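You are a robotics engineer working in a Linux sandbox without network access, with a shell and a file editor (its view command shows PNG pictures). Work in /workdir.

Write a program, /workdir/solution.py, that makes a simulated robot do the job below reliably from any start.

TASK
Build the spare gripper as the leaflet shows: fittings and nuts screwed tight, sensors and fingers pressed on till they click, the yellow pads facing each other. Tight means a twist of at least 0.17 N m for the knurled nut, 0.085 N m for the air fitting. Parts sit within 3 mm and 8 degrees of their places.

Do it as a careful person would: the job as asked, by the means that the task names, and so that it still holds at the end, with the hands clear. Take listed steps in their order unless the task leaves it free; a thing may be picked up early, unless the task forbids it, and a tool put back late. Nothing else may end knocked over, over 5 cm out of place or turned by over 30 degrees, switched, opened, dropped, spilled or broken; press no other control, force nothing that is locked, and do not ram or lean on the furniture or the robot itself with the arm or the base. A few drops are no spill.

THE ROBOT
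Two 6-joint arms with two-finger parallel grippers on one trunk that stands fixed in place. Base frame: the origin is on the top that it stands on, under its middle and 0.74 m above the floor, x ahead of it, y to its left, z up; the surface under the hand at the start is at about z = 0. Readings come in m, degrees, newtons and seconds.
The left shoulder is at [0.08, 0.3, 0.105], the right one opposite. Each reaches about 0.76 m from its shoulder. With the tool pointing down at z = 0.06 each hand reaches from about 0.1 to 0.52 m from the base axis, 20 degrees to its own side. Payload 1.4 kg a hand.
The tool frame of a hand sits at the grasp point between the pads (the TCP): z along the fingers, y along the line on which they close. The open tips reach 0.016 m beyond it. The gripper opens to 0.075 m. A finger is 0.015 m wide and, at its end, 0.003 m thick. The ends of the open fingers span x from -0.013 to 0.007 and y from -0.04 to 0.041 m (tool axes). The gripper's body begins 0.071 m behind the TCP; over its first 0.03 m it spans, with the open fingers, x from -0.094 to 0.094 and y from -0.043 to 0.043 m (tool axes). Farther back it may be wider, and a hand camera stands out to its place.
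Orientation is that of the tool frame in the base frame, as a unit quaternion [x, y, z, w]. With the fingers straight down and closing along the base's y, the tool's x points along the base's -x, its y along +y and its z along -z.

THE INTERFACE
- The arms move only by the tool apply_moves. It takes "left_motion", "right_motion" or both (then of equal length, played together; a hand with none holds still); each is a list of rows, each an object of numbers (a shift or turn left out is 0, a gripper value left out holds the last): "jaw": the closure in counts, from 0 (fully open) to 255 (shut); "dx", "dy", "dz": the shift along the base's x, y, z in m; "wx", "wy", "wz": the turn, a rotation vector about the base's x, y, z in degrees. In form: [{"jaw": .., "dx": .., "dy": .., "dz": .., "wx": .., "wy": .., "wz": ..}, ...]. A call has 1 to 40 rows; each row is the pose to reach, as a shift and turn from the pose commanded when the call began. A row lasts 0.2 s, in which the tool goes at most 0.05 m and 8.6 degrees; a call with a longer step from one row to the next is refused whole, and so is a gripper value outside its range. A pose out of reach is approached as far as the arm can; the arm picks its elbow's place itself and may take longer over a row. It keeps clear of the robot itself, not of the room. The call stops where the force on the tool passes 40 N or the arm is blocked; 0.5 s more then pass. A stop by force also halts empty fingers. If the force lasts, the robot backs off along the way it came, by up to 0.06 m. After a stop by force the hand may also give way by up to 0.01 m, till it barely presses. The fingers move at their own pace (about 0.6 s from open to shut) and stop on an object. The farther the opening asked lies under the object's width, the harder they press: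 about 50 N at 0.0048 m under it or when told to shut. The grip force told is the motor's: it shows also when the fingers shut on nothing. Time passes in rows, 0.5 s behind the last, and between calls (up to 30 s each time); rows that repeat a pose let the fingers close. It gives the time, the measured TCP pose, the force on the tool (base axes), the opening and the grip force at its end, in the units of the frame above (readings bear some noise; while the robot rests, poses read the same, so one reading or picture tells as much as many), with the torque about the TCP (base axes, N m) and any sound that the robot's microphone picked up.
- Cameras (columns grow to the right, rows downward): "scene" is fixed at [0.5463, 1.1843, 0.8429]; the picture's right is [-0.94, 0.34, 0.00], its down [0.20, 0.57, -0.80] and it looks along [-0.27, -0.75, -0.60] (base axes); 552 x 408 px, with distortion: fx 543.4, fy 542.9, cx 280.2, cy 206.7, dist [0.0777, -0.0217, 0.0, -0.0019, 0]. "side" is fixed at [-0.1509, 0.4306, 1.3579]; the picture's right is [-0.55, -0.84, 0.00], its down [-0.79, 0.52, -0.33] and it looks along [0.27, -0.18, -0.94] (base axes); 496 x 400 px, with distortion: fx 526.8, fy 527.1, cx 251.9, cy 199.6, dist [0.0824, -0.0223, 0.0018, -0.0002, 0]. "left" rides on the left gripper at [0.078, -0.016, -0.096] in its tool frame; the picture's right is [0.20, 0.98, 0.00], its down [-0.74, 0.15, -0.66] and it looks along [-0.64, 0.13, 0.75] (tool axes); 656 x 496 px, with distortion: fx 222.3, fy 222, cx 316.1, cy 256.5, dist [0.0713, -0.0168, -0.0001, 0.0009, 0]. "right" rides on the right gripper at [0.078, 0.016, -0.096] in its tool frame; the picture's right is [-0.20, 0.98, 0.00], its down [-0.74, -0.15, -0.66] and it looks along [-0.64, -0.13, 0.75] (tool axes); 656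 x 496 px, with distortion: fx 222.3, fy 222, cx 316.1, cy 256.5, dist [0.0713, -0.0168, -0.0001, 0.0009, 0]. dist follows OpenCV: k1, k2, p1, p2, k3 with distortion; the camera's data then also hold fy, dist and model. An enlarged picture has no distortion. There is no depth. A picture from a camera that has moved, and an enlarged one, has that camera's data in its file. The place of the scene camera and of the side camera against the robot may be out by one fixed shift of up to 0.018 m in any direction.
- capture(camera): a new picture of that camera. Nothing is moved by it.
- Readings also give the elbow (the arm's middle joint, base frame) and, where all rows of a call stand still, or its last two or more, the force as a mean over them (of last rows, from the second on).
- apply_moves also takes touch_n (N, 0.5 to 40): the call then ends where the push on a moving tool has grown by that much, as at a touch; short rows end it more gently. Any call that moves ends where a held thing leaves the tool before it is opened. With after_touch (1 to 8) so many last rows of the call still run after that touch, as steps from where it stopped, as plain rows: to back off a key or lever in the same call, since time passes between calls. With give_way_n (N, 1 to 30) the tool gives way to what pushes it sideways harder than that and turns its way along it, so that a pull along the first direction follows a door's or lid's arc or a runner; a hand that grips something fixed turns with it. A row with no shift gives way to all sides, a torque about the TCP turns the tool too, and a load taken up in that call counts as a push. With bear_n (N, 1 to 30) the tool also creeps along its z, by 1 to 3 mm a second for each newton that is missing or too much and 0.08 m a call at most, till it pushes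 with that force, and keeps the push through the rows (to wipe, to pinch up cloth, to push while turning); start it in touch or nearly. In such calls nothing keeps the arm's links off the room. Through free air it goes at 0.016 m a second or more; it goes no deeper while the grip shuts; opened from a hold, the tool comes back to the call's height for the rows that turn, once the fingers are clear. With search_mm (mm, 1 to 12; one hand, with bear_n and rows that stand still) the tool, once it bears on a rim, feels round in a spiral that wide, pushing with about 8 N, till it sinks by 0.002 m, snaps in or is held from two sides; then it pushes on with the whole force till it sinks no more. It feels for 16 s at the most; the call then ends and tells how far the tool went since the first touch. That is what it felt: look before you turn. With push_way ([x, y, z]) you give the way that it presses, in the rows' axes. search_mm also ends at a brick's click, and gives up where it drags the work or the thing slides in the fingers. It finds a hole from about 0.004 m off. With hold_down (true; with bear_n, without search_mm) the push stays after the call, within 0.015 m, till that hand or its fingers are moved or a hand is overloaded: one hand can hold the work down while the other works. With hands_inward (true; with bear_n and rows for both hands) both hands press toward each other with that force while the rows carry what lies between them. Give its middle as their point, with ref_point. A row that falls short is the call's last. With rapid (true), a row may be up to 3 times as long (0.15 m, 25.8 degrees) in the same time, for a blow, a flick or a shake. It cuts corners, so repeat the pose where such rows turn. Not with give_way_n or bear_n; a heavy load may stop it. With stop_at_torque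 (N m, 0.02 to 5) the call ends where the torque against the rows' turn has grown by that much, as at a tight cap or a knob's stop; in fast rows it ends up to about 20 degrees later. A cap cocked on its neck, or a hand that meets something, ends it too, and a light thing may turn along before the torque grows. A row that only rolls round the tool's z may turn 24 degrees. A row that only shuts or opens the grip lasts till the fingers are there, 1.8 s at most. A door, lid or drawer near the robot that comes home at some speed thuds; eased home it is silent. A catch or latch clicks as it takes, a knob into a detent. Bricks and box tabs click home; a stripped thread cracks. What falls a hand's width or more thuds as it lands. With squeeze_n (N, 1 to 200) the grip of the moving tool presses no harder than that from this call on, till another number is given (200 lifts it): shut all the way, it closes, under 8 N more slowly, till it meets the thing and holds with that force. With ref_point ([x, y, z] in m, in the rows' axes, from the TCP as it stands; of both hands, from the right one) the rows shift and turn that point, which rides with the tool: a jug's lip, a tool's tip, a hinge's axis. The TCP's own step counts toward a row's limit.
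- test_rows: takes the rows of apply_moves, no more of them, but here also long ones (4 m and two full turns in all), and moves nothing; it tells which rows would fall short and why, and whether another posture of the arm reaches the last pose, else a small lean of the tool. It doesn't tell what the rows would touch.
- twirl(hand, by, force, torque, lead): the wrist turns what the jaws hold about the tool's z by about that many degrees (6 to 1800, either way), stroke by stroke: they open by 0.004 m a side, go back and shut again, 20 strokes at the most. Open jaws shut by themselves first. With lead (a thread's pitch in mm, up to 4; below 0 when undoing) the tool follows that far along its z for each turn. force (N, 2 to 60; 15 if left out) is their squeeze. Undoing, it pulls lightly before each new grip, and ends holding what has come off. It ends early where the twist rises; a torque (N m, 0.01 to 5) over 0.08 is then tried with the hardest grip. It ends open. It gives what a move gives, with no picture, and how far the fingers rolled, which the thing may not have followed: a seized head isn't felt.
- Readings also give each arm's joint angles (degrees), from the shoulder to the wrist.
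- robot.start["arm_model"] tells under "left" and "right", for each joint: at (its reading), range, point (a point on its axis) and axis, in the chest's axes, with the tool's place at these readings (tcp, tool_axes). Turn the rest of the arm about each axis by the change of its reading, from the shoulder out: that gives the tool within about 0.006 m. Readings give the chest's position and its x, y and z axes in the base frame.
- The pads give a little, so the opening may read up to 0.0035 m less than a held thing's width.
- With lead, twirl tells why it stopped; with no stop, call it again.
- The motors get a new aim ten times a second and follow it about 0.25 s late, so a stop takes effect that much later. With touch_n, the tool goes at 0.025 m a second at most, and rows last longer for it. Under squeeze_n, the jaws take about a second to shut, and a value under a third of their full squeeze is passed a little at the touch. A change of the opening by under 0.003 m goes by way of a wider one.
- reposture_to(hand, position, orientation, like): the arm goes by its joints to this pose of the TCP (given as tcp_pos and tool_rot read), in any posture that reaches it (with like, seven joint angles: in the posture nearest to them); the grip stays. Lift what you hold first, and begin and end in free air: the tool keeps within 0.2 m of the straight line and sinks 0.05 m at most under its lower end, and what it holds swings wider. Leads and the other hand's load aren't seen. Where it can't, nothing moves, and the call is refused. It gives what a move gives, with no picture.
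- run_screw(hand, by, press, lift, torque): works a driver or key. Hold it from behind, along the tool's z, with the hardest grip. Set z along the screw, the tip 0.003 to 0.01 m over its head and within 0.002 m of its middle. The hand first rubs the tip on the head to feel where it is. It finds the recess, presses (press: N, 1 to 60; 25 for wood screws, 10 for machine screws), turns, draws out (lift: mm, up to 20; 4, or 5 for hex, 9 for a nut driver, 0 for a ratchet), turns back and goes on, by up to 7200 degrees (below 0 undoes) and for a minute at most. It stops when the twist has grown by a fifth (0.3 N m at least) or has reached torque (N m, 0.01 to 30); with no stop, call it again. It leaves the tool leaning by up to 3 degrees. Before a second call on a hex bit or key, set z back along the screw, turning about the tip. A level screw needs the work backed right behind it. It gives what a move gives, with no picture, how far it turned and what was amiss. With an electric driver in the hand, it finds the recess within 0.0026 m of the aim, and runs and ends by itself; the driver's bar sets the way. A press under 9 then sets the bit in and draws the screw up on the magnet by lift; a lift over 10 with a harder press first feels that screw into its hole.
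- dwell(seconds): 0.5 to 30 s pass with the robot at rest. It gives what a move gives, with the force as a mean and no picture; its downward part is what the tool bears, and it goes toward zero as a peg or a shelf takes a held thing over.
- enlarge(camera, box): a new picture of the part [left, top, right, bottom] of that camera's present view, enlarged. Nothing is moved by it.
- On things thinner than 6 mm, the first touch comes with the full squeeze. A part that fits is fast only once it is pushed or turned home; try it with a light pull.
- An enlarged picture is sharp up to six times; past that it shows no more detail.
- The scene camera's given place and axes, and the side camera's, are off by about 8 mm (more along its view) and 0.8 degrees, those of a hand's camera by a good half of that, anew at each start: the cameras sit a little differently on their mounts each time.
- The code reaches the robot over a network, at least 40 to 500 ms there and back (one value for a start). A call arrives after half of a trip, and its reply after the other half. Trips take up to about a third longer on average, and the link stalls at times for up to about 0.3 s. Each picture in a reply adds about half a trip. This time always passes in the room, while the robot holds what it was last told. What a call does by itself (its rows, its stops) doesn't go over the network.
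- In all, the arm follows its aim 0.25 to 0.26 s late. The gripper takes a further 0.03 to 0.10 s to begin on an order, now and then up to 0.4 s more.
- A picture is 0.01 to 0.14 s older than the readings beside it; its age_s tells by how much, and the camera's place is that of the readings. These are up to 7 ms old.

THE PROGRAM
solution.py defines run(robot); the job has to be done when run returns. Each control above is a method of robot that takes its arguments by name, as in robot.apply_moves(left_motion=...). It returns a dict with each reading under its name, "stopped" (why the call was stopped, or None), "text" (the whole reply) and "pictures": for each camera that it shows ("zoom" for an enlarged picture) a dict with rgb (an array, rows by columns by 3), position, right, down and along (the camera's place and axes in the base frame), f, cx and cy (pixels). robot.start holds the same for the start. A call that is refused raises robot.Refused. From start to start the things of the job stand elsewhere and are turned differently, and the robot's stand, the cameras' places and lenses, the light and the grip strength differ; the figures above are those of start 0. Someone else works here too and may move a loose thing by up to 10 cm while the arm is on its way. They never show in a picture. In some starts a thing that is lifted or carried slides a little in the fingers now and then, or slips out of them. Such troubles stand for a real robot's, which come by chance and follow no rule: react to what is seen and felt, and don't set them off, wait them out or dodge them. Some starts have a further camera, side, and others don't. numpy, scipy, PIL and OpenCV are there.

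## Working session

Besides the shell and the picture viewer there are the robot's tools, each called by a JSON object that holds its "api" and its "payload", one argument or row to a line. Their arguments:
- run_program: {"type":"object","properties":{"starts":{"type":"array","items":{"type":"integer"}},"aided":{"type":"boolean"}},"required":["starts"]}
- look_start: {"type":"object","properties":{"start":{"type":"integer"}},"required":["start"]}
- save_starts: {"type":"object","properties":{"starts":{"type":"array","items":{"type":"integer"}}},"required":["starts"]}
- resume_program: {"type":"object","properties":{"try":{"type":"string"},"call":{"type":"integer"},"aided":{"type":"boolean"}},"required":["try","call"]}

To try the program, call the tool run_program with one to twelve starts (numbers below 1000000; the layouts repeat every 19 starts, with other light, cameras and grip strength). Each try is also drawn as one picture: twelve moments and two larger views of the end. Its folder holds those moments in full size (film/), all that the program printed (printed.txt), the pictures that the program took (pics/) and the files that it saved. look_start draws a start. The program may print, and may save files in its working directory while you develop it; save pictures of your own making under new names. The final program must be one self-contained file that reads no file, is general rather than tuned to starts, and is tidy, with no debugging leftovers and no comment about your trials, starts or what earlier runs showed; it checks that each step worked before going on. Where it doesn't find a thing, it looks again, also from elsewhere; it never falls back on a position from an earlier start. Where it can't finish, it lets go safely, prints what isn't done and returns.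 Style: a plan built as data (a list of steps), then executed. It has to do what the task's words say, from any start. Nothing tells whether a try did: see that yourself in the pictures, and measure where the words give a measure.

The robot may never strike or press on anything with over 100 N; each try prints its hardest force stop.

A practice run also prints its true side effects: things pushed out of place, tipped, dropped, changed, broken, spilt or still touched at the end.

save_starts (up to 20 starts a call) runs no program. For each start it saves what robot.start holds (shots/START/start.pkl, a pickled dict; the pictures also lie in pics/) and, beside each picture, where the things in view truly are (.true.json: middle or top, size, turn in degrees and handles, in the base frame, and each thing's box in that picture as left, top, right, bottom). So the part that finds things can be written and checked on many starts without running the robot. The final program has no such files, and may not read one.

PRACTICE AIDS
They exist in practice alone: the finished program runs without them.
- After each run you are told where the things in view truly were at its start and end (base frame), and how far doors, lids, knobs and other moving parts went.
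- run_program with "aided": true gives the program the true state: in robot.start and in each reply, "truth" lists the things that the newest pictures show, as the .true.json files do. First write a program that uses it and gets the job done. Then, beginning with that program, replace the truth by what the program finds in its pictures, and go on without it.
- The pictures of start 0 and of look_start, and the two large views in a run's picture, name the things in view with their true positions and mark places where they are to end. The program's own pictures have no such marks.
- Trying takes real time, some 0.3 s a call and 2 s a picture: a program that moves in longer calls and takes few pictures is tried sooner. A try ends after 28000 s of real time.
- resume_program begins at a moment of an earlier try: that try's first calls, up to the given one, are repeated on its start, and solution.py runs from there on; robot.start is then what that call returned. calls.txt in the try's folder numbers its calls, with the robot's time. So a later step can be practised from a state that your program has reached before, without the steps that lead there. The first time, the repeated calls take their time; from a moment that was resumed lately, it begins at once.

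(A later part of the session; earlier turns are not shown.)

```bash
cd /workdir; tail -3 mem.log; sort -k2 -n mem.log | tail -1; for d in runs/033_start20[469]; do echo "== $d"; grep -h '=====\|INJECT\|TROUBLE\|FAILED\|found\|inspect' $d/log.txt | sed -n '/=====/,$p' | cut -c1-170 | sed 's/ TRUE.*//; s/ in \[.*//; s/cpu //' | grep -v 'has left the f\|===== .*None' ; done | awk '/inspect/{c++; if(c>3) next} /=====/{c=0} {print}'
```

```text
== runs/033_start204
[46 106s] ===== pinion 60 drop
[58 121s] INJECT drop pinion 6 13 [385.16  65.56  57.33]
[61 123s] INJECT now [([287.0, 223.0, 30.0], -96.0, 0), ([388.0, 38.0, 10.0], 11.0, 90)]
[73 149s] found pinion 1 [389.9   37.74  10.1 ] -79 0.74 true [-1.9  0.3] yaw 11.0 tilt 90
[125 220s] ===== first toothed jaw 72 drop
[135 231s] INJECT drop rack 2 10 [142.25 136.84  56.83]
[138 233s] INJECT now [([287.0, 223.0, 30.0], -96.0, 0), ([360.0, 69.0, 18.0], 11.0, 0), ([144.0, 137.0, 18.0], -98.0, 0)]
[150 261s] found rack 0 [143.22 136.89  18.  ] -98 0.72 true [0.8 0.1] yaw -98.0 tilt 0
[184 300s] ===== second toothed jaw 84 part
[184 300s] INJECT move rack [142.92 136.75] -> [156.22 120.99] -24
[219 345s] ===== first dowel pin 89 drop
[230 360s] INJECT drop dowel 4 17 [416.03 212.57  85.85]
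[233 362s] INJECT now [([287.0, 223.0, 30.0], -96.0, 0), ([86.0, 38.0, 14.0], -41.0, 0), ([433.0, 186.0, 5.0], -146.0, 90)]
[245 392s] found dowel 1 [436.17 185.71   5.  ] -56 0.68 true [-3.2  0.3] yaw -146.0 tilt 90
[307 467s] ===== first knurled nut 106 housing
[307 467s] INJECT move housing [290.06 222.15] -> [254.92 216.85] -1
[322 487s] TROUBLE the housing isn't where it was
[336 522s] inspect housing 0 (288, 223) -> 0 [287.22 223.92  36.8 ] proof 0.86 true [-0.2 -0.9] yaw -96.0 tilt 0
[336 522s] found housing 0 [286.94 224.05  36.3 ] -96 0.86 true [ 0.1 -1. ] yaw -96.0 tilt 0
[487 720s] ===== first sensor 140 drop
[497 732s] INJECT drop sensor 5 16 [150.57  38.7   82.31]
[500 734s] INJECT now [([288.0, 222.0, 30.0], -95.0, 0), ([365.0, -218.0, 24.0], -9.0, 0), ([150.0, 0.0, 8.0], 178.0, 90)]
[514 770s] inspect sensor 1 (151, 5) -> 1 [150.73  -1.84   8.05] proof 0.72 true [-0.7  1.8] yaw 178.0 tilt 90
[514 770s] found sensor 1 [150.69  -2.01   7.95] -92 0.72 true [-0.7  2. ] yaw 178.0 tilt 90
[567 834s] ===== first finger 161 drop
[578 852s] INJECT drop finger 6 30 [172.29 520.84  48.34]
[581 854s] INJECT now [([288.0, 222.0, 30.0], -95.0, 0), ([-3.0, 420.0, 34.0], 105.0, 0), ([143.0, 532.0, 19.0], 61.0, 90)]
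[593 882s] inspect finger 1 (143, 529) -> 0 [157.16 528.39  32.22] proof 0.56 true [-14.2   3.6] yaw 61.0 tilt 90
[595 890s] inspect finger 1 (162, 537) -> 0 [160.15 520.47  34.71] proof 0.35 true [-17.2  11.5] yaw 61.0 tilt 90
[597 894s] inspect finger 0 (168, 524) -> 0 [165.65 517.25  25.14] proof 0.38 true [-22.7  14.7] yaw 61.0 tilt 90
[645 1020s] found finger 0 [161.28 525.6   34.  ] -119 0.6 true [-18.3   6.4] yaw 61.0 tilt 90
[647 1027s] TROUBLE the finger isn't where it was
[761 1278s] FAILED Hopeless("the finger can't be found") ['run:2268', 'carry_out:2138', 'mount:2107', 'require:1482', 'search:1498']
== runs/033_start206
[43 104s] ===== pinion 57 drop
[59 127s] INJECT drop pinion 4 16 [ 544.33 -237.27   50.75]
[62 130s] INJECT now [([332.0, 68.0, 30.0], -91.0, 0), ([532.0, -177.0, 13.0], 26.0, 0)]
[72 151s] found pinion 0 [ 533.67 -178.28   13.  ] 0 0.74 true [-1.7  1.3] yaw 26.0 tilt 0
[154 252s] ===== second toothed jaw 69 drop
[169 270s] INJECT drop rack 4 13 [457.96 303.16  45.57]
[172 272s] INJECT now [([332.0, 68.0, 30.0], -91.0, 0), ([317.0, 77.0, 44.0], -90.0, 0), ([434.0, 298.0, 7.0], 77.0, 90)]
[184 299s] found rack 2 [436.32 300.81   7.2 ] 77 0.73 true [-2.3 -2.8] yaw 77.0 tilt 90
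[191 318s] TROUBLE the rack isn't where it was
[205 358s] inspect rack 0 (450, 300) -> 2 [434.5  300.28   8.84] proof 0.69 true [-0.5 -2.3] yaw 77.0 tilt 90
[205 358s] found rack 2 [435.01 300.     7.2 ] 77 0.69 true [-1. -2.] yaw 77.0 tilt 90
[210 374s] TROUBLE the rack isn't where it was
[222 404s] inspect rack 0 (447, 297) -> 2 [434.37 300.16   8.  ] proof 0.68 true [-0.4 -2.2] yaw 77.0 tilt 90
[222 404s] found rack 2 [434.58 299.73   7.2 ] 77 0.68 true [-0.6 -1.7] yaw 77.0 tilt 90
[292 510s] ===== first dowel pin 131 housing
[292 510s] INJECT move housing [334.78  70.14] -> [339.05  98.53] 18
[305 531s] TROUBLE the housing isn't where it was
[316 556s] found housing 0 [333.37  69.23  36.3 ] -91 0.67 true [-1.4 -1.2] yaw -91.0 tilt 0
[355 606s] ===== cover 141 drop
[367 625s] INJECT drop cover 4 13 [372.19 321.11  67.02]
[370 627s] INJECT now [([332.0, 68.0, 30.0], -91.0, 0), ([370.0, 317.0, 16.0], -85.0, 0)]
[380 649s] found cover 1 [371.29 320.19   4.  ] 95 0.72 true [-1.3 -3.2] yaw -85.0 tilt 0
[411 700s] ===== first knurled nut 155 part
[411 700s] INJECT move nut [217.56  67.67] -> [187.14  60.68] 25
[413 705s] TROUBLE the nut isn't where it was
[425 732s] found nut 0 [215.81  70.06   8.9 ] 0 0.72 true [-0.8 -4.1] yaw -110.0 tilt 0
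[554 932s] ===== first sensor 175 drop
[563 943s] INJECT drop sensor 1 15 [156.81  90.07  23.5 ]
[566 946s] INJECT now [([332.0, 68.0, 30.0], -91.0, 0), ([165.0, 51.0, 8.0], -165.0, 90), ([363.0, -288.0, 24.0], -109.0, 0)]
[576 972s] found sensor 1 [166.21  54.89   7.95] -79 0.61 true [-1.2 -3.9] yaw -165.0 tilt 90
[615 1023s] ===== first finger 185 drop
[626 1041s] INJECT drop finger 8 20 [255.77 393.25  54.42]
[629 1043s] INJECT now [([332.0, 68.0, 30.0], -91.0, 0), ([279.0, 433.0, 19.0], -29.0, 90), ([175.0, 182.0, 34.0], 170.0, 0)]
[641 1073s] inspect finger 1 (284, 427) -> 1 [286.29 438.25   6.06] proof 0.42 true [-7.3 -5.3] yaw -29.0 tilt 90
[643 1080s] inspect finger 1 (269, 437) -> 0 [274.62 429.51  27.66] proof 0.59 true [4.4 3.5] yaw -29.0 tilt 90
[643 1080s] found finger 0 [272.73 426.1   34.  ] -39 0.59 true [6.3 6.9] yaw -29.0 tilt 90
[645 1085s] TROUBLE the finger isn't where it was
[759 1358s] FAILED Hopeless("the finger can't be found") ['run:2268', 'carry_out:2138', 'mount:2107', 'require:1482', 'search:1498']
== runs/033_start209
[43 101s] ===== pinion 58 drop
[55 119s] INJECT drop pinion 5 11 [319.3   95.29  55.33]
[58 121s] INJECT now [([363.0, 182.0, 30.0], -91.0, 0), ([332.0, 74.0, 13.0], 145.0, 0)]
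[68 142s] found pinion 0 [333.74  73.71  13.  ] 0 0.72 true [-1.7  0.3] yaw 145.0 tilt 0
[113 200s] ===== first toothed jaw 68 housing
[113 200s] INJECT move housing [365.85 181.53] -> [342.19 189.17] 6
[125 216s] TROUBLE the housing isn't where it was
[137 245s] found housing 0 [362.97 182.76  34.98] -91 0.62 true [ 0.  -0.8] yaw -91.0 tilt 0
[189 305s] TROUBLE the first toothed jaw isn't seen in its place
[230 348s] ===== second toothed jaw 83 drop
[240 367s] INJECT drop rack 10 43 [214.99 419.62 104.99]
[243 369s] INJECT now [([363.0, 182.0, 30.0], -91.0, 0), ([216.0, 415.0, 18.0], -58.0, 0), ([348.0, 192.0, 44.0], -91.0, 0)]
[251 382s] found rack 0 [217.06 416.5   18.  ] -58 0.72 true [-1.1 -1.5] yaw -58.0 tilt 0
[289 429s] ===== first dowel pin 95 drop
[300 445s] INJECT drop dowel 5 12 [252.12 -42.74  49.2 ]
[303 448s] INJECT now [([363.0, 182.0, 30.0], -91.0, 0), ([230.0, -189.0, 14.0], 55.0, 0), ([251.0, -44.0, 5.0], 35.0, 90)]
[318 487s] inspect dowel 1 (250, -49) -> 1 [250.66 -44.16   3.61] proof 0.62 true [0.3 0.2] yaw 35.0 tilt 90
[318 487s] found dowel 1 [250.  -43.8   5. ] 126 0.62 true [ 1.  -0.2] yaw 35.0 tilt 90
[405 593s] ===== first knurled nut 110 part
[405 593s] INJECT move nut [298.41 -65.09] -> [322.21 -57.02] -13
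[546 802s] ===== first sensor 127 drop
[559 817s] INJECT drop sensor 4 12 [407.02  67.83  61.36]
[562 819s] INJECT now [([363.0, 181.0, 30.0], -91.0, 0), ([501.0, 181.0, 24.0], 33.0, 0), ([448.0, 46.0, 8.0], 63.0, 90)]
[574 848s] found sensor 1 [450.36  47.1    7.95] -27 0.66 true [-2.4 -1.1] yaw 63.0 tilt 90
[610 902s] TROUBLE the first sensor didn't click
[643 939s] TROUBLE the first sensor isn't seen in its place
[660 959s] ===== first finger 141 drop
[670 974s] INJECT drop finger 5 26 [341.38 360.83  77.13]
[673 977s] INJECT now [([362.0, 181.0, 30.0], -91.0, 0), ([429.0, 571.0, 34.0], -34.0, 0), ([328.0, 411.0, 19.0], 4.0, 90)]
[685 1003s] inspect finger 1 (338, 409) -> 0 [330.09 390.23  37.26] proof 0.39 true [  9.9 -22.2] yaw 63.0 tilt 0
[703 1052s] inspect finger 1 (339, 409) -> 0 [329.75 393.99  29.25] proof 0.5 true [-1.7 17. ] yaw 4.0 tilt 90
[705 1058s] inspect finger 0 (334, 389) -> 0 [347.27 381.63  33.67] proof 0.39 true [ -7.3 -13.6] yaw 63.0 tilt 0
[797 1280s] FAILED Hopeless("the finger can't be found") ['run:2268', 'carry_out:2138', 'mount:2107', 'require:1482', 'search:1498']tail: cannot open 'mem.log' for reading: No such file or directory
sort: cannot read: mem.log: No such file or directory
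```

```bash
cd /workdir; ls; wc -l geo.py vis.py shapes.py sight.py kinds.py arm.py hand.py room.py find.py route.py plan.py work.py main.py; cat kinds.py
```

```text
an1.py
arm.py
cal1.py
cal2.py
cam.py
cov.py
debug.py
dev.py
e1.py
ed.py
fc.py
ff.py
ff2.py
fh.pkl
fh.py
fh2.pkl
fh2.py
find.py
fp.py
geo.py
geo1.py
hand.py
kin.py
kinds.py
lg.sh
main.py
memlog.sh
mk.py
mk.sh
modules.txt
mont.py
off.py
old
pg.pkl
pg.py
pics
pl.py
plan.py
plot.py
r21.sh
rect.py
replay.py
room.py
route.py
runs
shapes.py
shots
show.py
sight.py
solution.py
st.py
start0
t1.py
t10.py
t11.py
t12.py
t13.py
t14.py
t15.py
t16.py
t17.py
t2.py
t20.py
t21.py
t22.py
t23.py
t24.py
t25.py
t26.py
t3.py
t30.py
t31.py
t32.py
t4.py
t40.py
t41.py
t42.py
t5.py
t50.py
t51.py
t52.py
t53.py
t54.py
t55.py
t56.py
t57.py
t58.py
t59.py
t6.py
t60.py
t61.py
t62.py
t63.py
t64.py
t65.py
t66.py
t67.py
t68.py
t69.py
t7.py
t70.py
t71.py
t72.py
t73.py
t74.py
t75.py
t76.py
t77.py
t78.py
t79.py
t8.py
t80.py
t81.py
t82.py
t83.py
t84.py
t85.py
t86.py
t87.py
t88.py
t9.py
tools.py
truth.py
v
vd.py
vis.py
work.py
x0.py
x1.py
x2.py
x3.py
x4.py
x5.py
x6.py
x7.py
x8.py
    73 geo.py
   262 vis.py
   103 shapes.py
   227 sight.py
   190 kinds.py
    77 arm.py
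   224 hand.py
   191 room.py
   192 find.py
   126 route.py
    47 plan.py
   438 work.py
    14 main.py
  2164 total
from sight import *


class Kind:
    """A kind of part: its looks, how many there are and how it may rest.

    period is the turn after which it looks the same (0: round); bases are the heights of its frame when upright;
    falls are the turns by which it can tip over.
    """

    def __init__(self, name, count, shape, coats, period, bases=(0.0,), falls=()):
        self.name, self.count, self.shape, self.period = name, count, shape, period
        self.middle = (shape.corners().min(0) + shape.corners().max(0)) / 2
        self.reach = np.linalg.norm(shape.corners() - self.middle, axis=1).max()
        self.stances = [Stance(shape, coats.split(), pose(Z * base), period if period > 60 else 0) for base in bases]
        for fall in falls:
            tipped = pose(rot=turn(fall)) @ pose(-self.middle)
            rest = pose(-Z * carry(tipped, shape.corners())[:, 2].min()) @ tipped
            self.stances.append(Stance(shape, coats.split(), rest, 0 if rest[2, 2] < -0.9 else 360))

    def spins(self, stance):
        """The turns about its own axis by which a part may have been mistaken from afar."""
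        return {60: (0, -20, 20), 360: (0, -25, 25, 180)}.get(self.period, (0,)) if stance.upright else (0,)

    def spin(self, at, like):
        """The turn about the part's own axis that changes nothing of its looks and brings a pose nearest to another."""
        angle = yaw_of(inv(at) @ like)
        return flat(0, 0, 0, angle - (wrap(angle, self.period) if self.period else 0))


KINDS = {kind.name: kind for kind in (
    Kind("housing", 1, housing_shape(), "grey", 360, [TOP]),
    Kind("cover", 1, cover_shape(), "orange", 180, [12.0, 0.0]),
    Kind("holder", 1, holder_shape(), "grey", 180),
    Kind("sensor", 2, sensor_shape(), "yellow", 0, falls=[90 * Y]),
    Kind("fitting", 2, fitting_shape(), "blue", 60, falls=[90 * X, 180 * X]),
    Kind("nut", 2, nut_shape(), "brass", 0, falls=[90 * Y, 180 * Y]),
    Kind("pinion", 1, pinion_shape(), "brass", 0, falls=[90 * Y, 180 * Y]),
    Kind("finger", 2, finger_shape(), "black yellow", 360, falls=[90 * Y, -90 * Y]),
    Kind("rack", 2, rack_shape(), "steel", 360, falls=[90 * X, -90 * X]),
    Kind("dowel", 2, dowel_shape(), "steel", 0, falls=[90 * Y]))}
REST = Kind("cover rest", 1, rest_shape(), "grey", 180)


class Calibration:
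    """Kalman filter over both arms' errors and the places of the parts.

    For each arm: joint offsets (6), the stand's shift and lean (6), the camera's seat (6) and the tool's length.
    """
    ARM = 19

    def __init__(self):
        self.state = np.tile(np.r_[0, 0.75, 0.1, 0, 0, 0, 2, 0, -4, 0, -0.9, 0, np.zeros(6), -2.5], 2)
        arm = np.r_[0.3, 0.35, 0.25, 2.3, 1.1, 2.5, 1.2, 2, 1.3, 0.2, 0.4, 0.2, 6, 6, 6, 0.5, 0.5, 0.5, 1.3]
        self.spread = np.diag(np.tile(arm, 2) ** 2)

    def add(self, count):
        """Room for so many more numbers; gives their indices."""
        self.state, self.spread = np.pad(self.state, (0, count)), np.pad(self.spread, (0, count))
        return np.arange(len(self.state) - count, len(self.state))

    def reset(self, indices, values, spread):
        self.state[indices] = values
        self.spread[indices, :] = self.spread[:, indices] = 0
        self.loosen(indices, spread)

    def loosen(self, indices, spread):
        self.spread[indices, indices] += np.asarray(spread, float) ** 2

    def update(self, misfit, noise, indices, gate=np.inf):
        """Takes in a measurement unless it is too surprising; misfit(state) is how far a state is from explaining it."""
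        state, nudges = self.state, 0.01 * np.eye(len(self.state))[indices]
        slopes = np.zeros((len(noise), len(state)))
        for _ in range(2):
            base = misfit(state)
            slopes[:, indices] = np.array([misfit(state + step) - base for step in nudges]).T / 0.01
            news = base + slopes @ (self.state - state)
            total = slopes @ self.spread @ slopes.T + noise
            gain = self.spread @ slopes.T @ np.linalg.inv(total)
            state = self.state - gain @ news
        if news @ np.linalg.solve(total, news) > gate:
            return False
        self.state, self.spread = state, self.spread - gain @ total @ gain.T
        return True


class Part:
    """One part. While it rests on the table, its place and turn are in the calibration."""

    def __init__(self, kind, calibration, worth=1.0):
        self.kind, self.calibration, self.worth = kind, calibration, worth
        self.slot, self.stance = calibration.add(3), None

    @property
    def shape(self):
        return self.kind.shape

    def put(self, at, stance, spread=(40, 40, 20)):
        place = at @ inv(stance.rest)
        self.stance = stance
        self.calibration.reset(self.slot, (place[0, 3], place[1, 3], yaw_of(place)), spread)

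    def pose(self, state):
        x, y, yaw = state[self.slot]
        return flat(x, y, 0, yaw) @ self.stance.rest

    @property
    def at(self):
        return self.pose(self.calibration.state)

    @property
    def middle(self):
        return carry(self.at, self.kind.middle)

    def learn(self, sighting, gate=30):
        """Takes a sighting of this part into the calibration; tells whether it fitted in."""
        view = sighting.view.hand.place(sighting.view)
        seen = view.pose @ sighting.relative
        relative = sighting.relative @ self.kind.spin(seen, self.at)
        ray, large = seen[:3, 3] - view.pose[:3, 3], self.stance.size > 100
        noise = 9 * sighting.noise + np.diag([0.6, 0.6, 0.45] + ([0.25, 0.25, 0.2] if large else [9, 9, 1])) ** 2
        noise[:3, :3] += np.outer(ray, ray) * (0.002 if large else 0.025) ** 2
        fitted = self.calibration.update(
            lambda state: gap(view.corrector(state) @ view.hand.mount(state) @ relative, self.pose(state)),
            noise, np.r_[view.hand.share, self.slot], gate)
        view.hand.place(view)
        return fitted


def neighbours(kind, at, parts):
    """The other parts near a part at a pose, as screens that may hide something of it."""
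    return [(part.shape, part.at, 0.5) for part in parts
            if 0 < np.linalg.norm(part.middle - carry(at, kind.middle)) < part.kind.reach + kind.reach + 30]


class Candidate:
    """A guess at a resting part, judged in every view that shows it."""

    def __init__(self, kind, stance, at, views, others):
        self.kind, self.stance, self.at, self.screens = kind, stance, at, neighbours(kind, at, others)
        shown = [(view, *likeness(view, kind.shape, at, self.screens)) for view in views
                 if view.inside(view.project(self.middle), -40) and 0 < view.scale(self.middle) / view.focal[0] * 520 > 1]
        self.views = [view for view, _, seen in shown if seen > 0.3]
        self.worth = self.mean([(view, like, seen) for view, like, seen in shown if seen > 0.3])

    @property
    def middle(self):
        return carry(self.at, self.kind.middle)

    def mean(self, scores):
        """The mean of the views' scores; a view counts by its size, and for less if it disagrees."""
        weights = [seen ** 2 * min(view.scale(self.middle), 2.0) * (0.5 + score) for view, score, seen in scores]
        return (np.dot(weights, [score for _, score, _ in scores]) + 0.06) / (sum(weights) + 0.2)

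    def judge(self, slack=1.0):
        """Fits the edges in each view; slack widens the play that the cameras' poses are given."""
        tilt = slack * 0.5 if self.stance.upright else 4.0
        spread, self.sightings = (4 * slack, 4 * slack, 1.5 * slack, tilt, tilt, 10), []
        merit, step = lambda sighting: sighting.worth * sighting.seen, self.stance.step
        first = [seek(view, self.kind.shape, self.at, spread, 2 * step + 4, self.screens) for view in self.views]
        self.at = max(first, key=merit).at
        for own in first:
            shared = Sighting(own.view, self.kind.shape, self.at, spread, step, self.screens)
            near = np.abs(gap(own.at @ self.kind.spin(own.at, self.at), self.at)).max() < 7
            self.sightings.append(max(own, shared, key=merit) if near else shared)
        self.sightings.sort(key=merit, reverse=True)
        self.worth = self.mean([(s.view, s.worth, s.seen) for s in self.sightings])
        return self

    def prove(self, view):
        """Judges the guess anew in one close view, more strictly if the part is to be lying."""
        sighting = seek(view, self.kind.shape, self.at, (4, 4, 2, 1, 1, 10), 12, self.screens, self.kind.spins(self.stance))
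        self.at, self.sightings, self.worth = sighting.at, [sighting], sighting.proof + (0.15 if self.stance.upright else 0.07)
        return self

    def clashes(self, part):
        return part.kind is not REST and min(part.shape.distance(carry(inv(part.at), self.middle[None]))[0],
                                             self.kind.shape.distance(carry(inv(self.at), part.middle[None]))[0]) < 3


def spot(kind, stances, views, area, others, most, slack=1.0):
    """The likeliest candidates for a kind of part where none of the other parts is, the best first."""
    spots = []
    for stance in stances:
        for score, poses in stance.sweep(views, area, others, 4 * kind.count + 12 * (stance.size < 15 or stance.upright and stance.size < 100)):
            guesses = sorted((Candidate(kind, stance, at, views, others) for at in poses), key=lambda c: -c.worth)
            if guesses[0].worth > 0.2 and not any(map(guesses[0].clashes, others)):
                spots.append((score + guesses[0].worth, [c for c in guesses[:2] if c.views and c.worth > 0.8 * guesses[0].worth]))
    spots.sort(key=lambda pair: -pair[0])
    return sorted((c.judge(slack) for _, guesses in spots[:most] for c in guesses), key=lambda c: -c.worth)
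```

```bash
cd /workdir; cat work.py; cat main.py; cat plan.py
```

```text
from plan import *

RESTING = (4, 4, 1.5, 0.5, 0.5, 10)  # how far a resting part's pose may be off, in mm and degrees


class Hold:
    """A part in a hand, with its pose in the tool's frame."""

    def __init__(self, hand, part, at):
        """Shuts the fingers on a part that is at a pose."""
        self.hand, self.part, self.grip = hand, part, GRIPS[part.kind.name]
        self.grasp = inv(hand.tool) @ at
        self.grasp[1, 3] -= carry(self.grasp, self.grip.point)[1]
        up = hand.tool[2, :3]
        self.prior, self.doubt = self.grasp, np.diag([0.3, 0.3, 0.3, 0.8, 1.0, 1.5]) ** 2
        self.doubt[:3, :3] += 2.0 ** 2 * np.outer(np.cross(Y, up), np.cross(Y, up)) + 0.5 ** 2 * np.outer(up, up)
        opening = hand.width
        hand.grip(0)
        if not -4.5 < hand.width + 1 - self.grip.width < (4.5 if at[2, 2] > 0.9 else 7.5):
            state(hand, "missed")
            hand.grip(opening)
            raise Lost(part)
        hand.hold = self

    @property
    def at(self):
        return self.hand.tool @ self.grasp

    @property
    def balls(self):
        points = np.r_[self.part.shape.corners()[::2], self.part.shape.points[::12]]
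        return np.c_[carry(self.grasp, points), np.zeros(len(points))]

    def tool_for(self, at):
        return at @ inv(self.grasp)

    def look(self):
        self.measure(self.hand.look(carry(self.at, self.part.kind.middle), 2.2 * self.part.kind.reach), 6)

    def measure(self, view, span=3):
        """Finds the part between the fingers; what the pick told about it counts unless the part has slid since."""
        kind = self.part.kind
        sighting = seek(view, kind.shape, view.tool @ self.grasp, (2, 2, 2, 3, 3, 8), span, by="match")
        note("held", view, kind.shape, sighting.at, sighting.match)
        seen, axes = inv(view.tool) @ sighting.at, np.kron(np.eye(2), view.tool[:3, :3].T)
        ray = seen[:3, 3] - self.hand.mount()[:3, 3]
        noise = 9 * axes @ sighting.noise @ axes.T + np.diag([0.1, 0.1, 0.1, 0.3, 0.3, 0.3]) ** 2
        noise[:3, :3] += np.outer(ray, ray) * (0.2 / kind.reach) ** 2
        news = gap(seen @ kind.spin(seen, self.prior), self.prior)
        surprise = news @ np.linalg.solve(self.doubt + noise, news)
        if sighting.match > 0.35:
            slid = np.diag([4, 0.3, 4, 1, 8, 2]) ** 2
            doubt = self.doubt + slid * (surprise > 30)
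            self.grasp = nudge(self.prior, doubt @ np.linalg.solve(doubt + noise, news))
        say("held", round(sighting.match, 2), "news", news, "surprise", round(surprise, 1), "taken", gap(self.grasp, self.prior))


def misplacement(view, kind, step, housing, before):
    """How far a part is seen from its site, but for what the line of sight leaves open, and how well its edges match."""
    sighting = seek(view, kind.shape, housing @ step.site, (1.5, 1.5, 2, 0.7, 0.7, 6), 4, [(before, housing, -0.6)],
                    (-20, 0, 20) if kind.period == 60 else (0,), "match")
    note("check", view, kind.shape, sighting.at, sighting.match)
    offset = gap(inv(housing) @ sighting.at, step.site)[:3]
    ray = unit(carry(inv(housing), view.pose[:3, 3]) - step.site[:3, 3])
    weights = np.array([0.3 if step.slides else 1.0, 1.0, 0.6]) ** 2
    return offset - ray * (weights @ (offset * ray)) / (weights @ ray ** 2 + 0.05), sighting.match


class Seat:
    """The present step's part from the moment that it is in the housing."""

    def __init__(self, part, step, housing, grasp):
        self.part, self.grasp, self.height, self.before = part, grasp, step.rest, housing.kind
        self.turned, self.fast, self.doubts = 0.0, False, 0
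        shape = Shape().join(housing.shape, pose())
        shape.join(part.shape, step.site, edges=part.kind.period != 60 and not step.slides, walls=not step.slides)
        housing.kind = Kind("housing", 1, shape, "grey", 360, [TOP])


class Builder:
    """Carries out the steps of the plan."""

    def __init__(self, robot):
        self.room = Room(robot)
        self.finder = Finder(self.room)
        self.seat = None

    def see(self, hand, part, span, spins=(0,)):
        """Looks at a resting part from close by and corrects its pose."""
        view = hand.look(part.middle, 1.6 * part.kind.reach + 3 * span)
        sighting = seek(view, part.shape, part.at, RESTING, span, neighbours(part.kind, part.at, self.room.parts), spins)
        note("see", view, part.shape, sighting.at, sighting.match)
        say("see", part.kind.name, gap(sighting.at, part.at), round(sighting.match, 2), round(sighting.worth, 2))
        if sighting.match + 0.3 * sighting.worth < 0.48:
            raise Lost(part)
        part.put(pose(part.at[:3, 3], sighting.at[:3, :3]), part.stance, (5, 5, 20))
        part.learn(sighting, np.inf)

    def see_housing(self, hand, guess, site, span, size=160, stir=1.5):
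        """The housing's pose as this hand's camera sees it now, and the view; stir is how far it may have been pushed."""
        housing = self.room.housing
        view = hand.look(carry(guess, 0.7 * site[:3, 3] * (1, 1, 0)), size)
        screens = [(hand.hold.part.shape, hand.hold.at, 1.5)] if hand.hold else []
        sighting = seek(view, housing.shape, guess, (3, 3, 3, 1, 1, 3), span, screens, by="match")
        if sighting.match < 0.5:
            sighting = seek(view, housing.shape, guess, (3, 3, 3, 1, 1, 3), 14, screens, (0, -6, 6, -12, 12), "match")
        note("housing", view, housing.shape, sighting.at, sighting.match)
        say("housing", gap(sighting.at, guess), round(sighting.match, 2))
        if sighting.match < 0.35:
            raise Lost(housing)
        self.room.calibration.loosen(housing.slot, stir)
        housing.learn(sighting, np.inf)
        return view.pose @ sighting.relative, view

    def pick(self, part, step):
        """Takes up a part; gives the hold and the route that it was taken for."""
        room, grip = self.room, GRIPS[part.kind.name]
        route = plan_route(room, part, step)
        for left in (2, 1, 0):
            hand, grasp = route.hand, part.at @ route.grasp
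            room.approach(hand, grasp, 45, grip.opening)
            self.see(hand, part, 14, part.kind.spins(part.stance))
            route = plan_route(room, part, step) if left else route
            if route.hand is hand and near(part.at @ route.grasp, grasp, 16, 16):
                break
        say("route", hand.side, round(route.cost, 1), "lean", round(np.degrees(np.arccos(-route.grasp[2, 2]))), route.stance and route.goal[:3, 3])
        grasp = inv(part.at) @ eased(room, hand, part, route.grasp)
        say("eased", gap(grasp, route.grasp))
        hand.line(hand.lifted(part.at @ grasp, 28))
        hand.settle(hand.lifted(part.at @ grasp, 28), 2.0, 3)
        hand.line(part.at @ grasp, pace=12)
        self.see(hand, part, 5)
        error = hand.settle(part.at @ grasp, 1.2)
        say("at grasp", error, true_gap(part))
        if error[2] < -4:
            raise Blocked(f"the fingers don't get down to the {part.kind.name}")
        hold = Hold(hand, part, part.at)
        state(hand, "gripped")
        room.parts.remove(part)
        hand.shift(Z * 10, pace=8)
        hand.line(hand.lifted(hand.tool, 22))
        hold.look()
        return hold, route

    def set_down(self, hold, goal, stance):
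        hand, part = hold.hand, hold.part
        self.room.approach(hand, hold.tool_for(goal), 25)
        hold.look()
        hand.line(pose(Z * 5) @ hold.tool_for(goal))
        hand.settle(pose(Z * 4) @ hold.tool_for(goal), 1.5, 3, tilt=1.0)
        hand.shift(-Z * 10, pace=3, rest=1)
        say("set down", gap(hold.at, goal))
        part.put(hold.at @ part.kind.spin(hold.at, goal), stance, (3, 3, 10))
        self.room.parts.append(part)
        self.let_go(hand, hold.grip.opening)

    def put_aside(self, hold):
        """Sets a held part down on the nearest free spot."""
        hand = hold.hand
        options = [(at @ hold.part.kind.spin(at, hold.at), stance) for at, stance in free_rests(self.room, hold.part)]
        tools = np.array([hold.tool_for(at) for at, _ in options])
        hand.hold = None
        clear, height = self.room.clearance(hand, tools, hold.grip.opening)
        hand.hold = hold
        costs = (np.linalg.norm(tools[:, :3, 3] - hand.tool[:3, 3], axis=1) + 20 * (12 - np.nan_to_num(clear)).clip(0)
                 + 1000 * (hand.margin(tools) < 3) + 1000 * (height < -1) + 10 * self.room.aversion(hand, tools))
        self.set_down(hold, *options[costs.argmin()])

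    def release(self, hand, opening):
        """Eases the push on a held part and opens the fingers."""
        if hand.hold:
            hand.line(pose(-Z) @ hand.tool)
            hand.grip(opening)

    def let_go(self, hand, opening):
        self.release(hand, opening)
        hand.shift(Z * 14, pace=8)
        hand.line(hand.lifted(hand.tool, 28))

    def fetch(self, step):
        """Brings a part into its site, by way of the table where one carry can't do it."""
        room = self.room
        self.finder.require(step.kind)
        part = min(room.all(step.kind), key=lambda part: best_route(room, part, step).cost - 100 * min(part.worth, 0.58))
        for _ in range(5):
            hold, route = self.pick(part, step)
            if route.stance is None:
                break
            self.set_down(hold, route.goal, route.stance)
        else:
            raise Trouble(f"the {step.name} can't be brought to the housing")
        hand, entry = hold.hand, pose(Z * step.entry) @ route.goal
        room.approach(hand, hold.tool_for(room.housing.at @ entry), 22)
        housing = self.align(hold, room.housing.at, step, 12)
        hand.line(hand.lifted(hold.tool_for(housing @ entry), 9))
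        housing = self.lower(hold, step, route.goal, housing, step.entry)
        self.seat = Seat(part, step, room.housing, route.grasp)
        return hold, housing

    def align(self, hold, housing, step, span=3):
        """Sees the held part and the housing in one picture; gives the housing's pose."""
        housing, view = self.see_housing(hold.hand, housing, step.site, span, max(140, 2 * hold.part.kind.reach))
        hold.measure(view)
        return housing

    def range_error(self, hold, housing, step, height):
        """A picture tells little of distances along the line of sight; a part that rests at a known height does.

        Gives the housing's pose as it is seen, and the shift that it needs.
        """
        housing = self.align(hold, housing, step)
        ray = hold.at[:3, 3] - (hold.hand.tool @ hold.hand.mount())[:3, 3]
        excess = gap(inv(housing) @ hold.at, step.site)[2] - height
        say("range", step.kind, round(excess, 2), gap(inv(housing) @ hold.at, step.site)[:3])
        return housing, ray / ray[2] * np.clip(excess, -4.5, 4.5)

    def lower(self, hold, step, site, housing, level):
        """Lowers a part from a level above its site till it sits, or till its thread or catch begins."""
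        hand, point, lead = hold.hand, hold.grasp[:3, 3], np.zeros(3)
        tilt = 0.5 if hold.part.kind.reach < 30 else 0.8 if hold.part.kind.reach < 60 else 1.3
        hand.heard, sits = "", step.rest + min(2.5, (step.entry - step.rest) / 2 - 0.3)
        ahead = unit((hold.at[:3, 3] - (hand.tool @ hand.mount())[:3, 3]) * (1, 1, 0))

        def above(height, aside=np.zeros(3)):
            return hold.tool_for(pose(lead + aside + Z * height) @ housing @ site)

        def offset():
            return gap(inv(pose(lead) @ housing) @ hold.at, site)

        for attempt in range(14):
            if attempt % 5 == 0 and level > step.entry - 3.5 and hold.part.kind.period < 90:
                beside = above(step.entry + 3, 5 * unit(hand.tool[:3, 1] * (1, 1, 0)))
                hand.line(beside, pace=8)
                hand.settle(beside, 1.2, 3, point, tilt)
                hand.dip(10)
                housing, lead = self.range_error(hold, housing, step, step.entry)
                level, lead = step.entry, lead + 0.5 * ahead
                hand.dip(-8, pace=4)
            hand.line(above(level + 3), pace=5)
            hand.settle(above(level + 3), 1.0, 3, point, tilt)
            housing = self.align(hold, housing, step)
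            aside = attempt ** 0.5 * (0.55 * np.cos(2.4 * attempt) * ahead + 0.35 * np.sin(2.4 * attempt) * np.cross(Z, ahead)) * (attempt > 1)
            error = hand.settle(hand.dipped(above(level, aside), -2), 0.6, 6, point, tilt)
            hand.dip(min(level - step.rest + 7, 11) - error[2])
            landed = offset()
            if sits < offset()[2] < level - 2:
                hand.line(above(step.rest - 5), pace=3, rest=1)
            say("try", attempt, "settled", error[:3], "landed", landed[:3], "end", offset(), "f", hand.force, hand.heard)
            if offset()[2] < sits or "snap" in hand.heard:
                return pose(lead) @ housing
            level = offset()[2]
        raise Trouble(f"the {step.name} doesn't go in")

    def regrip(self, step):
        """Takes hold again of the part in the housing; gives the hold and the housing's pose."""
        room, grip, seat = self.room, GRIPS[step.kind], self.seat
        costs = site_costs(room, step)
        side, lean, yaw = np.unravel_index(costs.argmin(), costs.shape)
        hand, site, seat.grasp = room.hands[side], pose(Z * seat.height) @ step.site, grip.tools[lean, yaw]
        room.approach(hand, room.housing.at @ site @ seat.grasp, 45, grip.width + step.play)
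        housing = room.housing.at
        for rise in (28, 0):
            housing, _ = self.see_housing(hand, housing, site, 10)
            hand.line(hand.lifted(housing @ site @ seat.grasp, rise), pace=10)
            hand.settle(hand.lifted(housing @ site @ seat.grasp, rise), 1.0, 3)
        try:
            hold = Hold(hand, seat.part, housing @ site)
        except Lost:
            self.seat, room.housing.kind = None, seat.before
            raise Dropped(seat.part, hand.tool[:3, 3]) from None
        if not (step.thread or seat.fast):
            housing = self.lower(hold, step, step.site, housing, seat.height)
        return hold, housing

    def press(self, hold, step):
        hand = hold.hand
        for force in (8, 12, 16, 22):
            if "snap" in hand.heard:
                break
            hand.play([hand.aim] * 8, bear_n=force, push_way=[0, 0, -1])
            say("press", force, hand.force, hand.heard)
        if "snap" not in hand.heard:
            raise Trouble(f"the {step.name} didn't click")
        self.seat.height, self.seat.fast = 0.0, True

    def centre(self, hold, step, housing):
        """Slides a seated part to its place along the housing, looking at it with the fingers open."""
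        hand, slack, last = hold.hand, 0.3, np.inf
        for left in range(4, -1, -1):
            self.release(hand, hold.grip.width + step.play)
            housing, offset, match = self.judge(hand, step, housing)
            say("centre", offset, round(match, 2), truth_of(step))
            if abs(offset[0]) < 0.9 or match < 0.33 or not left:
                return housing
            slack, last = slack + 0.6 * (abs(offset[0] - last) < 0.6), offset[0]
            hold = Hold(hand, hold.part, housing @ pose(X * offset[0]) @ step.site)
            off = gap(inv(housing) @ hold.at, step.site)[0]
            hand.settle(pose(-(off + np.clip(off, -slack, slack)) * housing[:3, 0]) @ hand.tool, 0.7, 3, tilt=0.2)

    def screw(self, hold, step, housing):
        """Turns a part in, stroke by stroke, till the twist has risen at the end of the thread."""
        hand, thread, seat = hold.hand, step.thread, self.seat
        full, halted = 360 * thread.length / thread.pitch, False
        for _ in range(60):
            start, centre, heading = hand.tool, hold.at[:3, 3], yaw_of(housing)
            forth = min(self.stroke_room(hold, step, housing)[1], max(full + 60 - seat.turned, 40))
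            self.spin(hand, start, centre, -forth, 12, 5.0, stop_at_torque=1.4 * thread.twist)
            done = wrap(-angles(hand.tool @ inv(start))[2] - 90) + 90
            seat.turned += done
            seat.height = max(thread.length - seat.turned / 360 * thread.pitch, 0.0)
            say("stroke", round(forth), round(seat.turned), gap(inv(housing) @ hold.at, step.site)[:3], hand.force, hand.torque[2], bool(hand.stopped), hand.heard, truth_of(step))
            if hand.stopped and (abs(seat.turned - full) < 60 or halted and done < 35):
                break
            halted = bool(hand.stopped)
            hand.grip(hold.grip.width + step.play)
            housing, _ = self.see_housing(hand, housing, step.site, 5, stir=3.0)
            if wrap(heading - yaw_of(housing)) > 6 and seat.turned > full - 60:
                break
            if seat.turned > full + 720:
                raise Trouble(f"the {step.name} turns without getting tight")
            hold, housing = self.turn_back(hold, step, housing)
        else:
            raise Trouble(f"there is no room to turn the {step.name}")
        seat.height, seat.fast = 0.0, True
        return housing

    def on_axis(self, hold, step, housing, turn_by=0):
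        """The pose of the seated part and the tool's pose on it, both turned as the hand is and by so much more."""
        site, grasp = housing @ pose(Z * self.seat.height) @ step.site, self.seat.grasp
        at = site @ flat(0, 0, 0, yaw_of(inv(site) @ hold.hand.tool @ inv(grasp)) + turn_by)
        return at, at @ grasp

    def turn_back(self, hold, step, housing):
        """Turns the open hand back round a screw and takes hold again, of a hexagon by its flats."""
        hand, back = hold.hand, self.stroke_room(hold, step, housing)[0]
        back = back // 60 * 60 if hold.part.kind.period and back > 60 else back
        at, tool = self.on_axis(hold, step, housing)
        self.spin(hand, tool, at[:3, 3], back, 15)
        housing, _ = self.see_housing(hand, housing, step.site, 5, stir=0.2)
        at, tool = self.on_axis(hold, step, housing)
        hand.settle(tool, 0.8, 3)
        return Hold(hand, hold.part, at), housing

    def stroke_room(self, hold, step, housing):
        """How far the hand can turn round a seated part: against the clock and with it."""
        hand = hold.hand
        tools = np.array([self.on_axis(hold, step, housing, angle)[1] for angle in np.arange(-180, 181, 5)])
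        held, hand.hold = hand.hold, None
        clear = self.room.clearance(hand, tools, hold.grip.width + step.play)[0]
        hand.hold = held
        for least in (0.5, -0.7, -2):
            free = (hand.margin(tools) > 3) & (clear > least)
            free[34:39] = True
            ways = [5 * int(np.cumprod(way).sum()) for way in (free[37:], free[35::-1])]
            if sum(ways) >= 70:
                break
        return ways

    def spin(self, hand, start, centre, by, pace, sink=0.0, **options):
        """Turns the tool from a pose about an upright axis; on the way it is aimed lower by sink."""
        count = int(abs(by) / pace + 0.999) or 1
        turns = [flat(*centre, by * (i + 1) / count) @ pose(-centre) @ start for i in range(count)]
        tools = [pose(-Z * sink) @ tool for tool in turns] + [pose(-Z * sink / 4) @ turns[-1]]
        hand.play([hand.reading(tool) for tool in tools], rapid=True, **options)
        self.room.calibration.loosen(hand.share[:6], 0.08)

    def judge(self, hand, step, housing):
        """The housing's pose, how far the seated part is from its site and how well it is seen."""
        kind = self.seat.part.kind
        housing, view = self.see_housing(hand, housing, step.site, 8, max(160, 2.2 * kind.reach), 3.0)
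        return housing, *misplacement(view, kind, step, housing, self.seat.before.shape)

    def check(self, hand, step, housing):
        """Sees whether the part sits in its site; one that the fingers have felt there twice over passes."""
        seat = self.seat
        _, offset, match = self.judge(hand, step, housing)
        say("CHECK", step.kind, offset, round(match, 2), truth_of(step))
        if (match < 0.33 or np.linalg.norm(offset) > 1.9) and seat.doubts < 2:
            seat.doubts += 1
            seat.height = 0.0 if seat.fast or match < 0.33 else np.clip(2 * offset[2], 0, 5)
            raise Trouble(f"the {step.name} isn't seen in its place")

    def mount(self, step):
        """Brings a part to its site and fastens it there."""
        self.finder.require("housing")
        for hand in self.room.hands:
            if hand.hold:
                self.put_aside(hand.hold)
        hold, housing = self.regrip(step) if self.seat else self.fetch(step)
        if step.thread:
            housing = self.screw(hold, step, housing)
        if step.click and not self.seat.fast:
            self.press(hold, step)
        if step.slides:
            housing = self.centre(hold, step, housing)
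        self.let_go(hold.hand, hold.grip.width + step.play)
        self.check(hold.hand, step, housing)

    def back_off(self):
        """Takes the hands up and away from whatever they were working on."""
        for hand in self.room.hands:
            if hand.hold and self.seat:
                self.let_go(hand, hand.hold.grip.width + 9)
            elif hand.tool[2, 3] < 130:
                hand.allow(1.0)
                hand.shift(Z * 14, pace=8)
                hand.line(hand.lifted(hand.tool, 25), pace=12)

    def carry_out(self, step):
        """Does one step, starting over from where things are after any trouble."""
        self.seat = None
        for attempt in range(12):
            try:
                if attempt:
                    self.back_off()
                return self.mount(step)
            except Hopeless:
                raise
            except Trouble as trouble:
                print(f"{step.name}: {trouble}")
                say("TROUBLE", trouble, "in", [f.name for f in traceback.extract_tb(trouble.__traceback__)][1:])
                if isinstance(trouble, (Lost, Dropped)) and not (self.seat and trouble.part is self.seat.part):
                    self.finder.forget(trouble.part, trouble.place)
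                if self.room.intent:
                    self.room.shunned.append((*self.room.intent, 80 if isinstance(trouble, Blocked) else 15))
                    self.room.intent = None
        raise Hopeless(f"the {step.name} went wrong too often")

    def withdraw(self):
        """Lets go safely of whatever is still held and takes both hands clear."""
        with suppress(Trouble):
            self.back_off()
        for hand in self.room.hands:
            with suppress(Trouble):
                if hand.hold:
                    self.put_aside(hand.hold)
            with suppress(Trouble):
                self.room.park(hand)
from work import *


def run(robot):
    builder, steps = Builder(robot), list(PLAN)
    try:
        builder.finder.survey()
        while steps:
            builder.carry_out(steps[0])
            steps.pop(0)
    except Hopeless as trouble:
        print(f"Giving up: {trouble}.")
    builder.withdraw()
    print("Not done: " + ", ".join(step.name for step in steps) if steps else "The gripper is built.")
from route import *


class Thread(NamedTuple):
    length: float
    pitch: float
    twist: float  # N m at which it is tight


class Step(NamedTuple):
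    name: str
    kind: str
    site: np.ndarray  # the part's pose in the housing
    entry: float  # how far above its site the part first meets the assembly
    thread: Thread = None
    click: bool = False
    slides: bool = False  # whether it stays free to slide along the housing

    @property
    def rest(self):
        """How far above its site the part gets without being screwed or pressed."""
        return self.thread.length if self.thread else 4.0 * self.click

    @property
    def play(self):
        """How much wider than the part the fingers open at its site."""
        return 12 if self.thread else 9


FITTING, NUT = Thread(4.0, 1.337, 0.085), Thread(6.0, 1.0, 0.17)
HALF_TURN = flat(0, 0, 0, 180)
PLAN = [
    Step("first air fitting", "fitting", flat(25, -53.9, -8), 7.4, FITTING),
    Step("second air fitting", "fitting", flat(-25, -53.9, -8), 7.4, FITTING),
    Step("pinion", "pinion", flat(0, 0, -12), 19.7),
    Step("first toothed jaw", "rack", flat(-10, -17.2, -12), 12, slides=True),
    Step("second toothed jaw", "rack", HALF_TURN @ flat(-10, -17.2, -12), 12, slides=True),
    Step("first dowel pin", "dowel", flat(71.15, -18, -12), 12.3),
    Step("second dowel pin", "dowel", flat(-71.15, 18, -12), 12.3),
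    Step("cover", "cover", flat(0, 0, 0), 24),
    Step("first knurled nut", "nut", flat(71.2, 14.1, 8), 14, NUT),
    Step("second knurled nut", "nut", flat(-71.2, -14.1, 8), 14, NUT),
    Step("first sensor", "sensor", flat(25, 52.2, -18), 18.1, click=True),
    Step("second sensor", "sensor", flat(-25, 52.2, -18), 18.1, click=True),
    Step("first finger", "finger", flat(-35.1, -7.9, 10), 14, click=True, slides=True),
    Step("second finger", "finger", HALF_TURN @ flat(-35.1, -7.9, 10), 14, click=True, slides=True),
]
```

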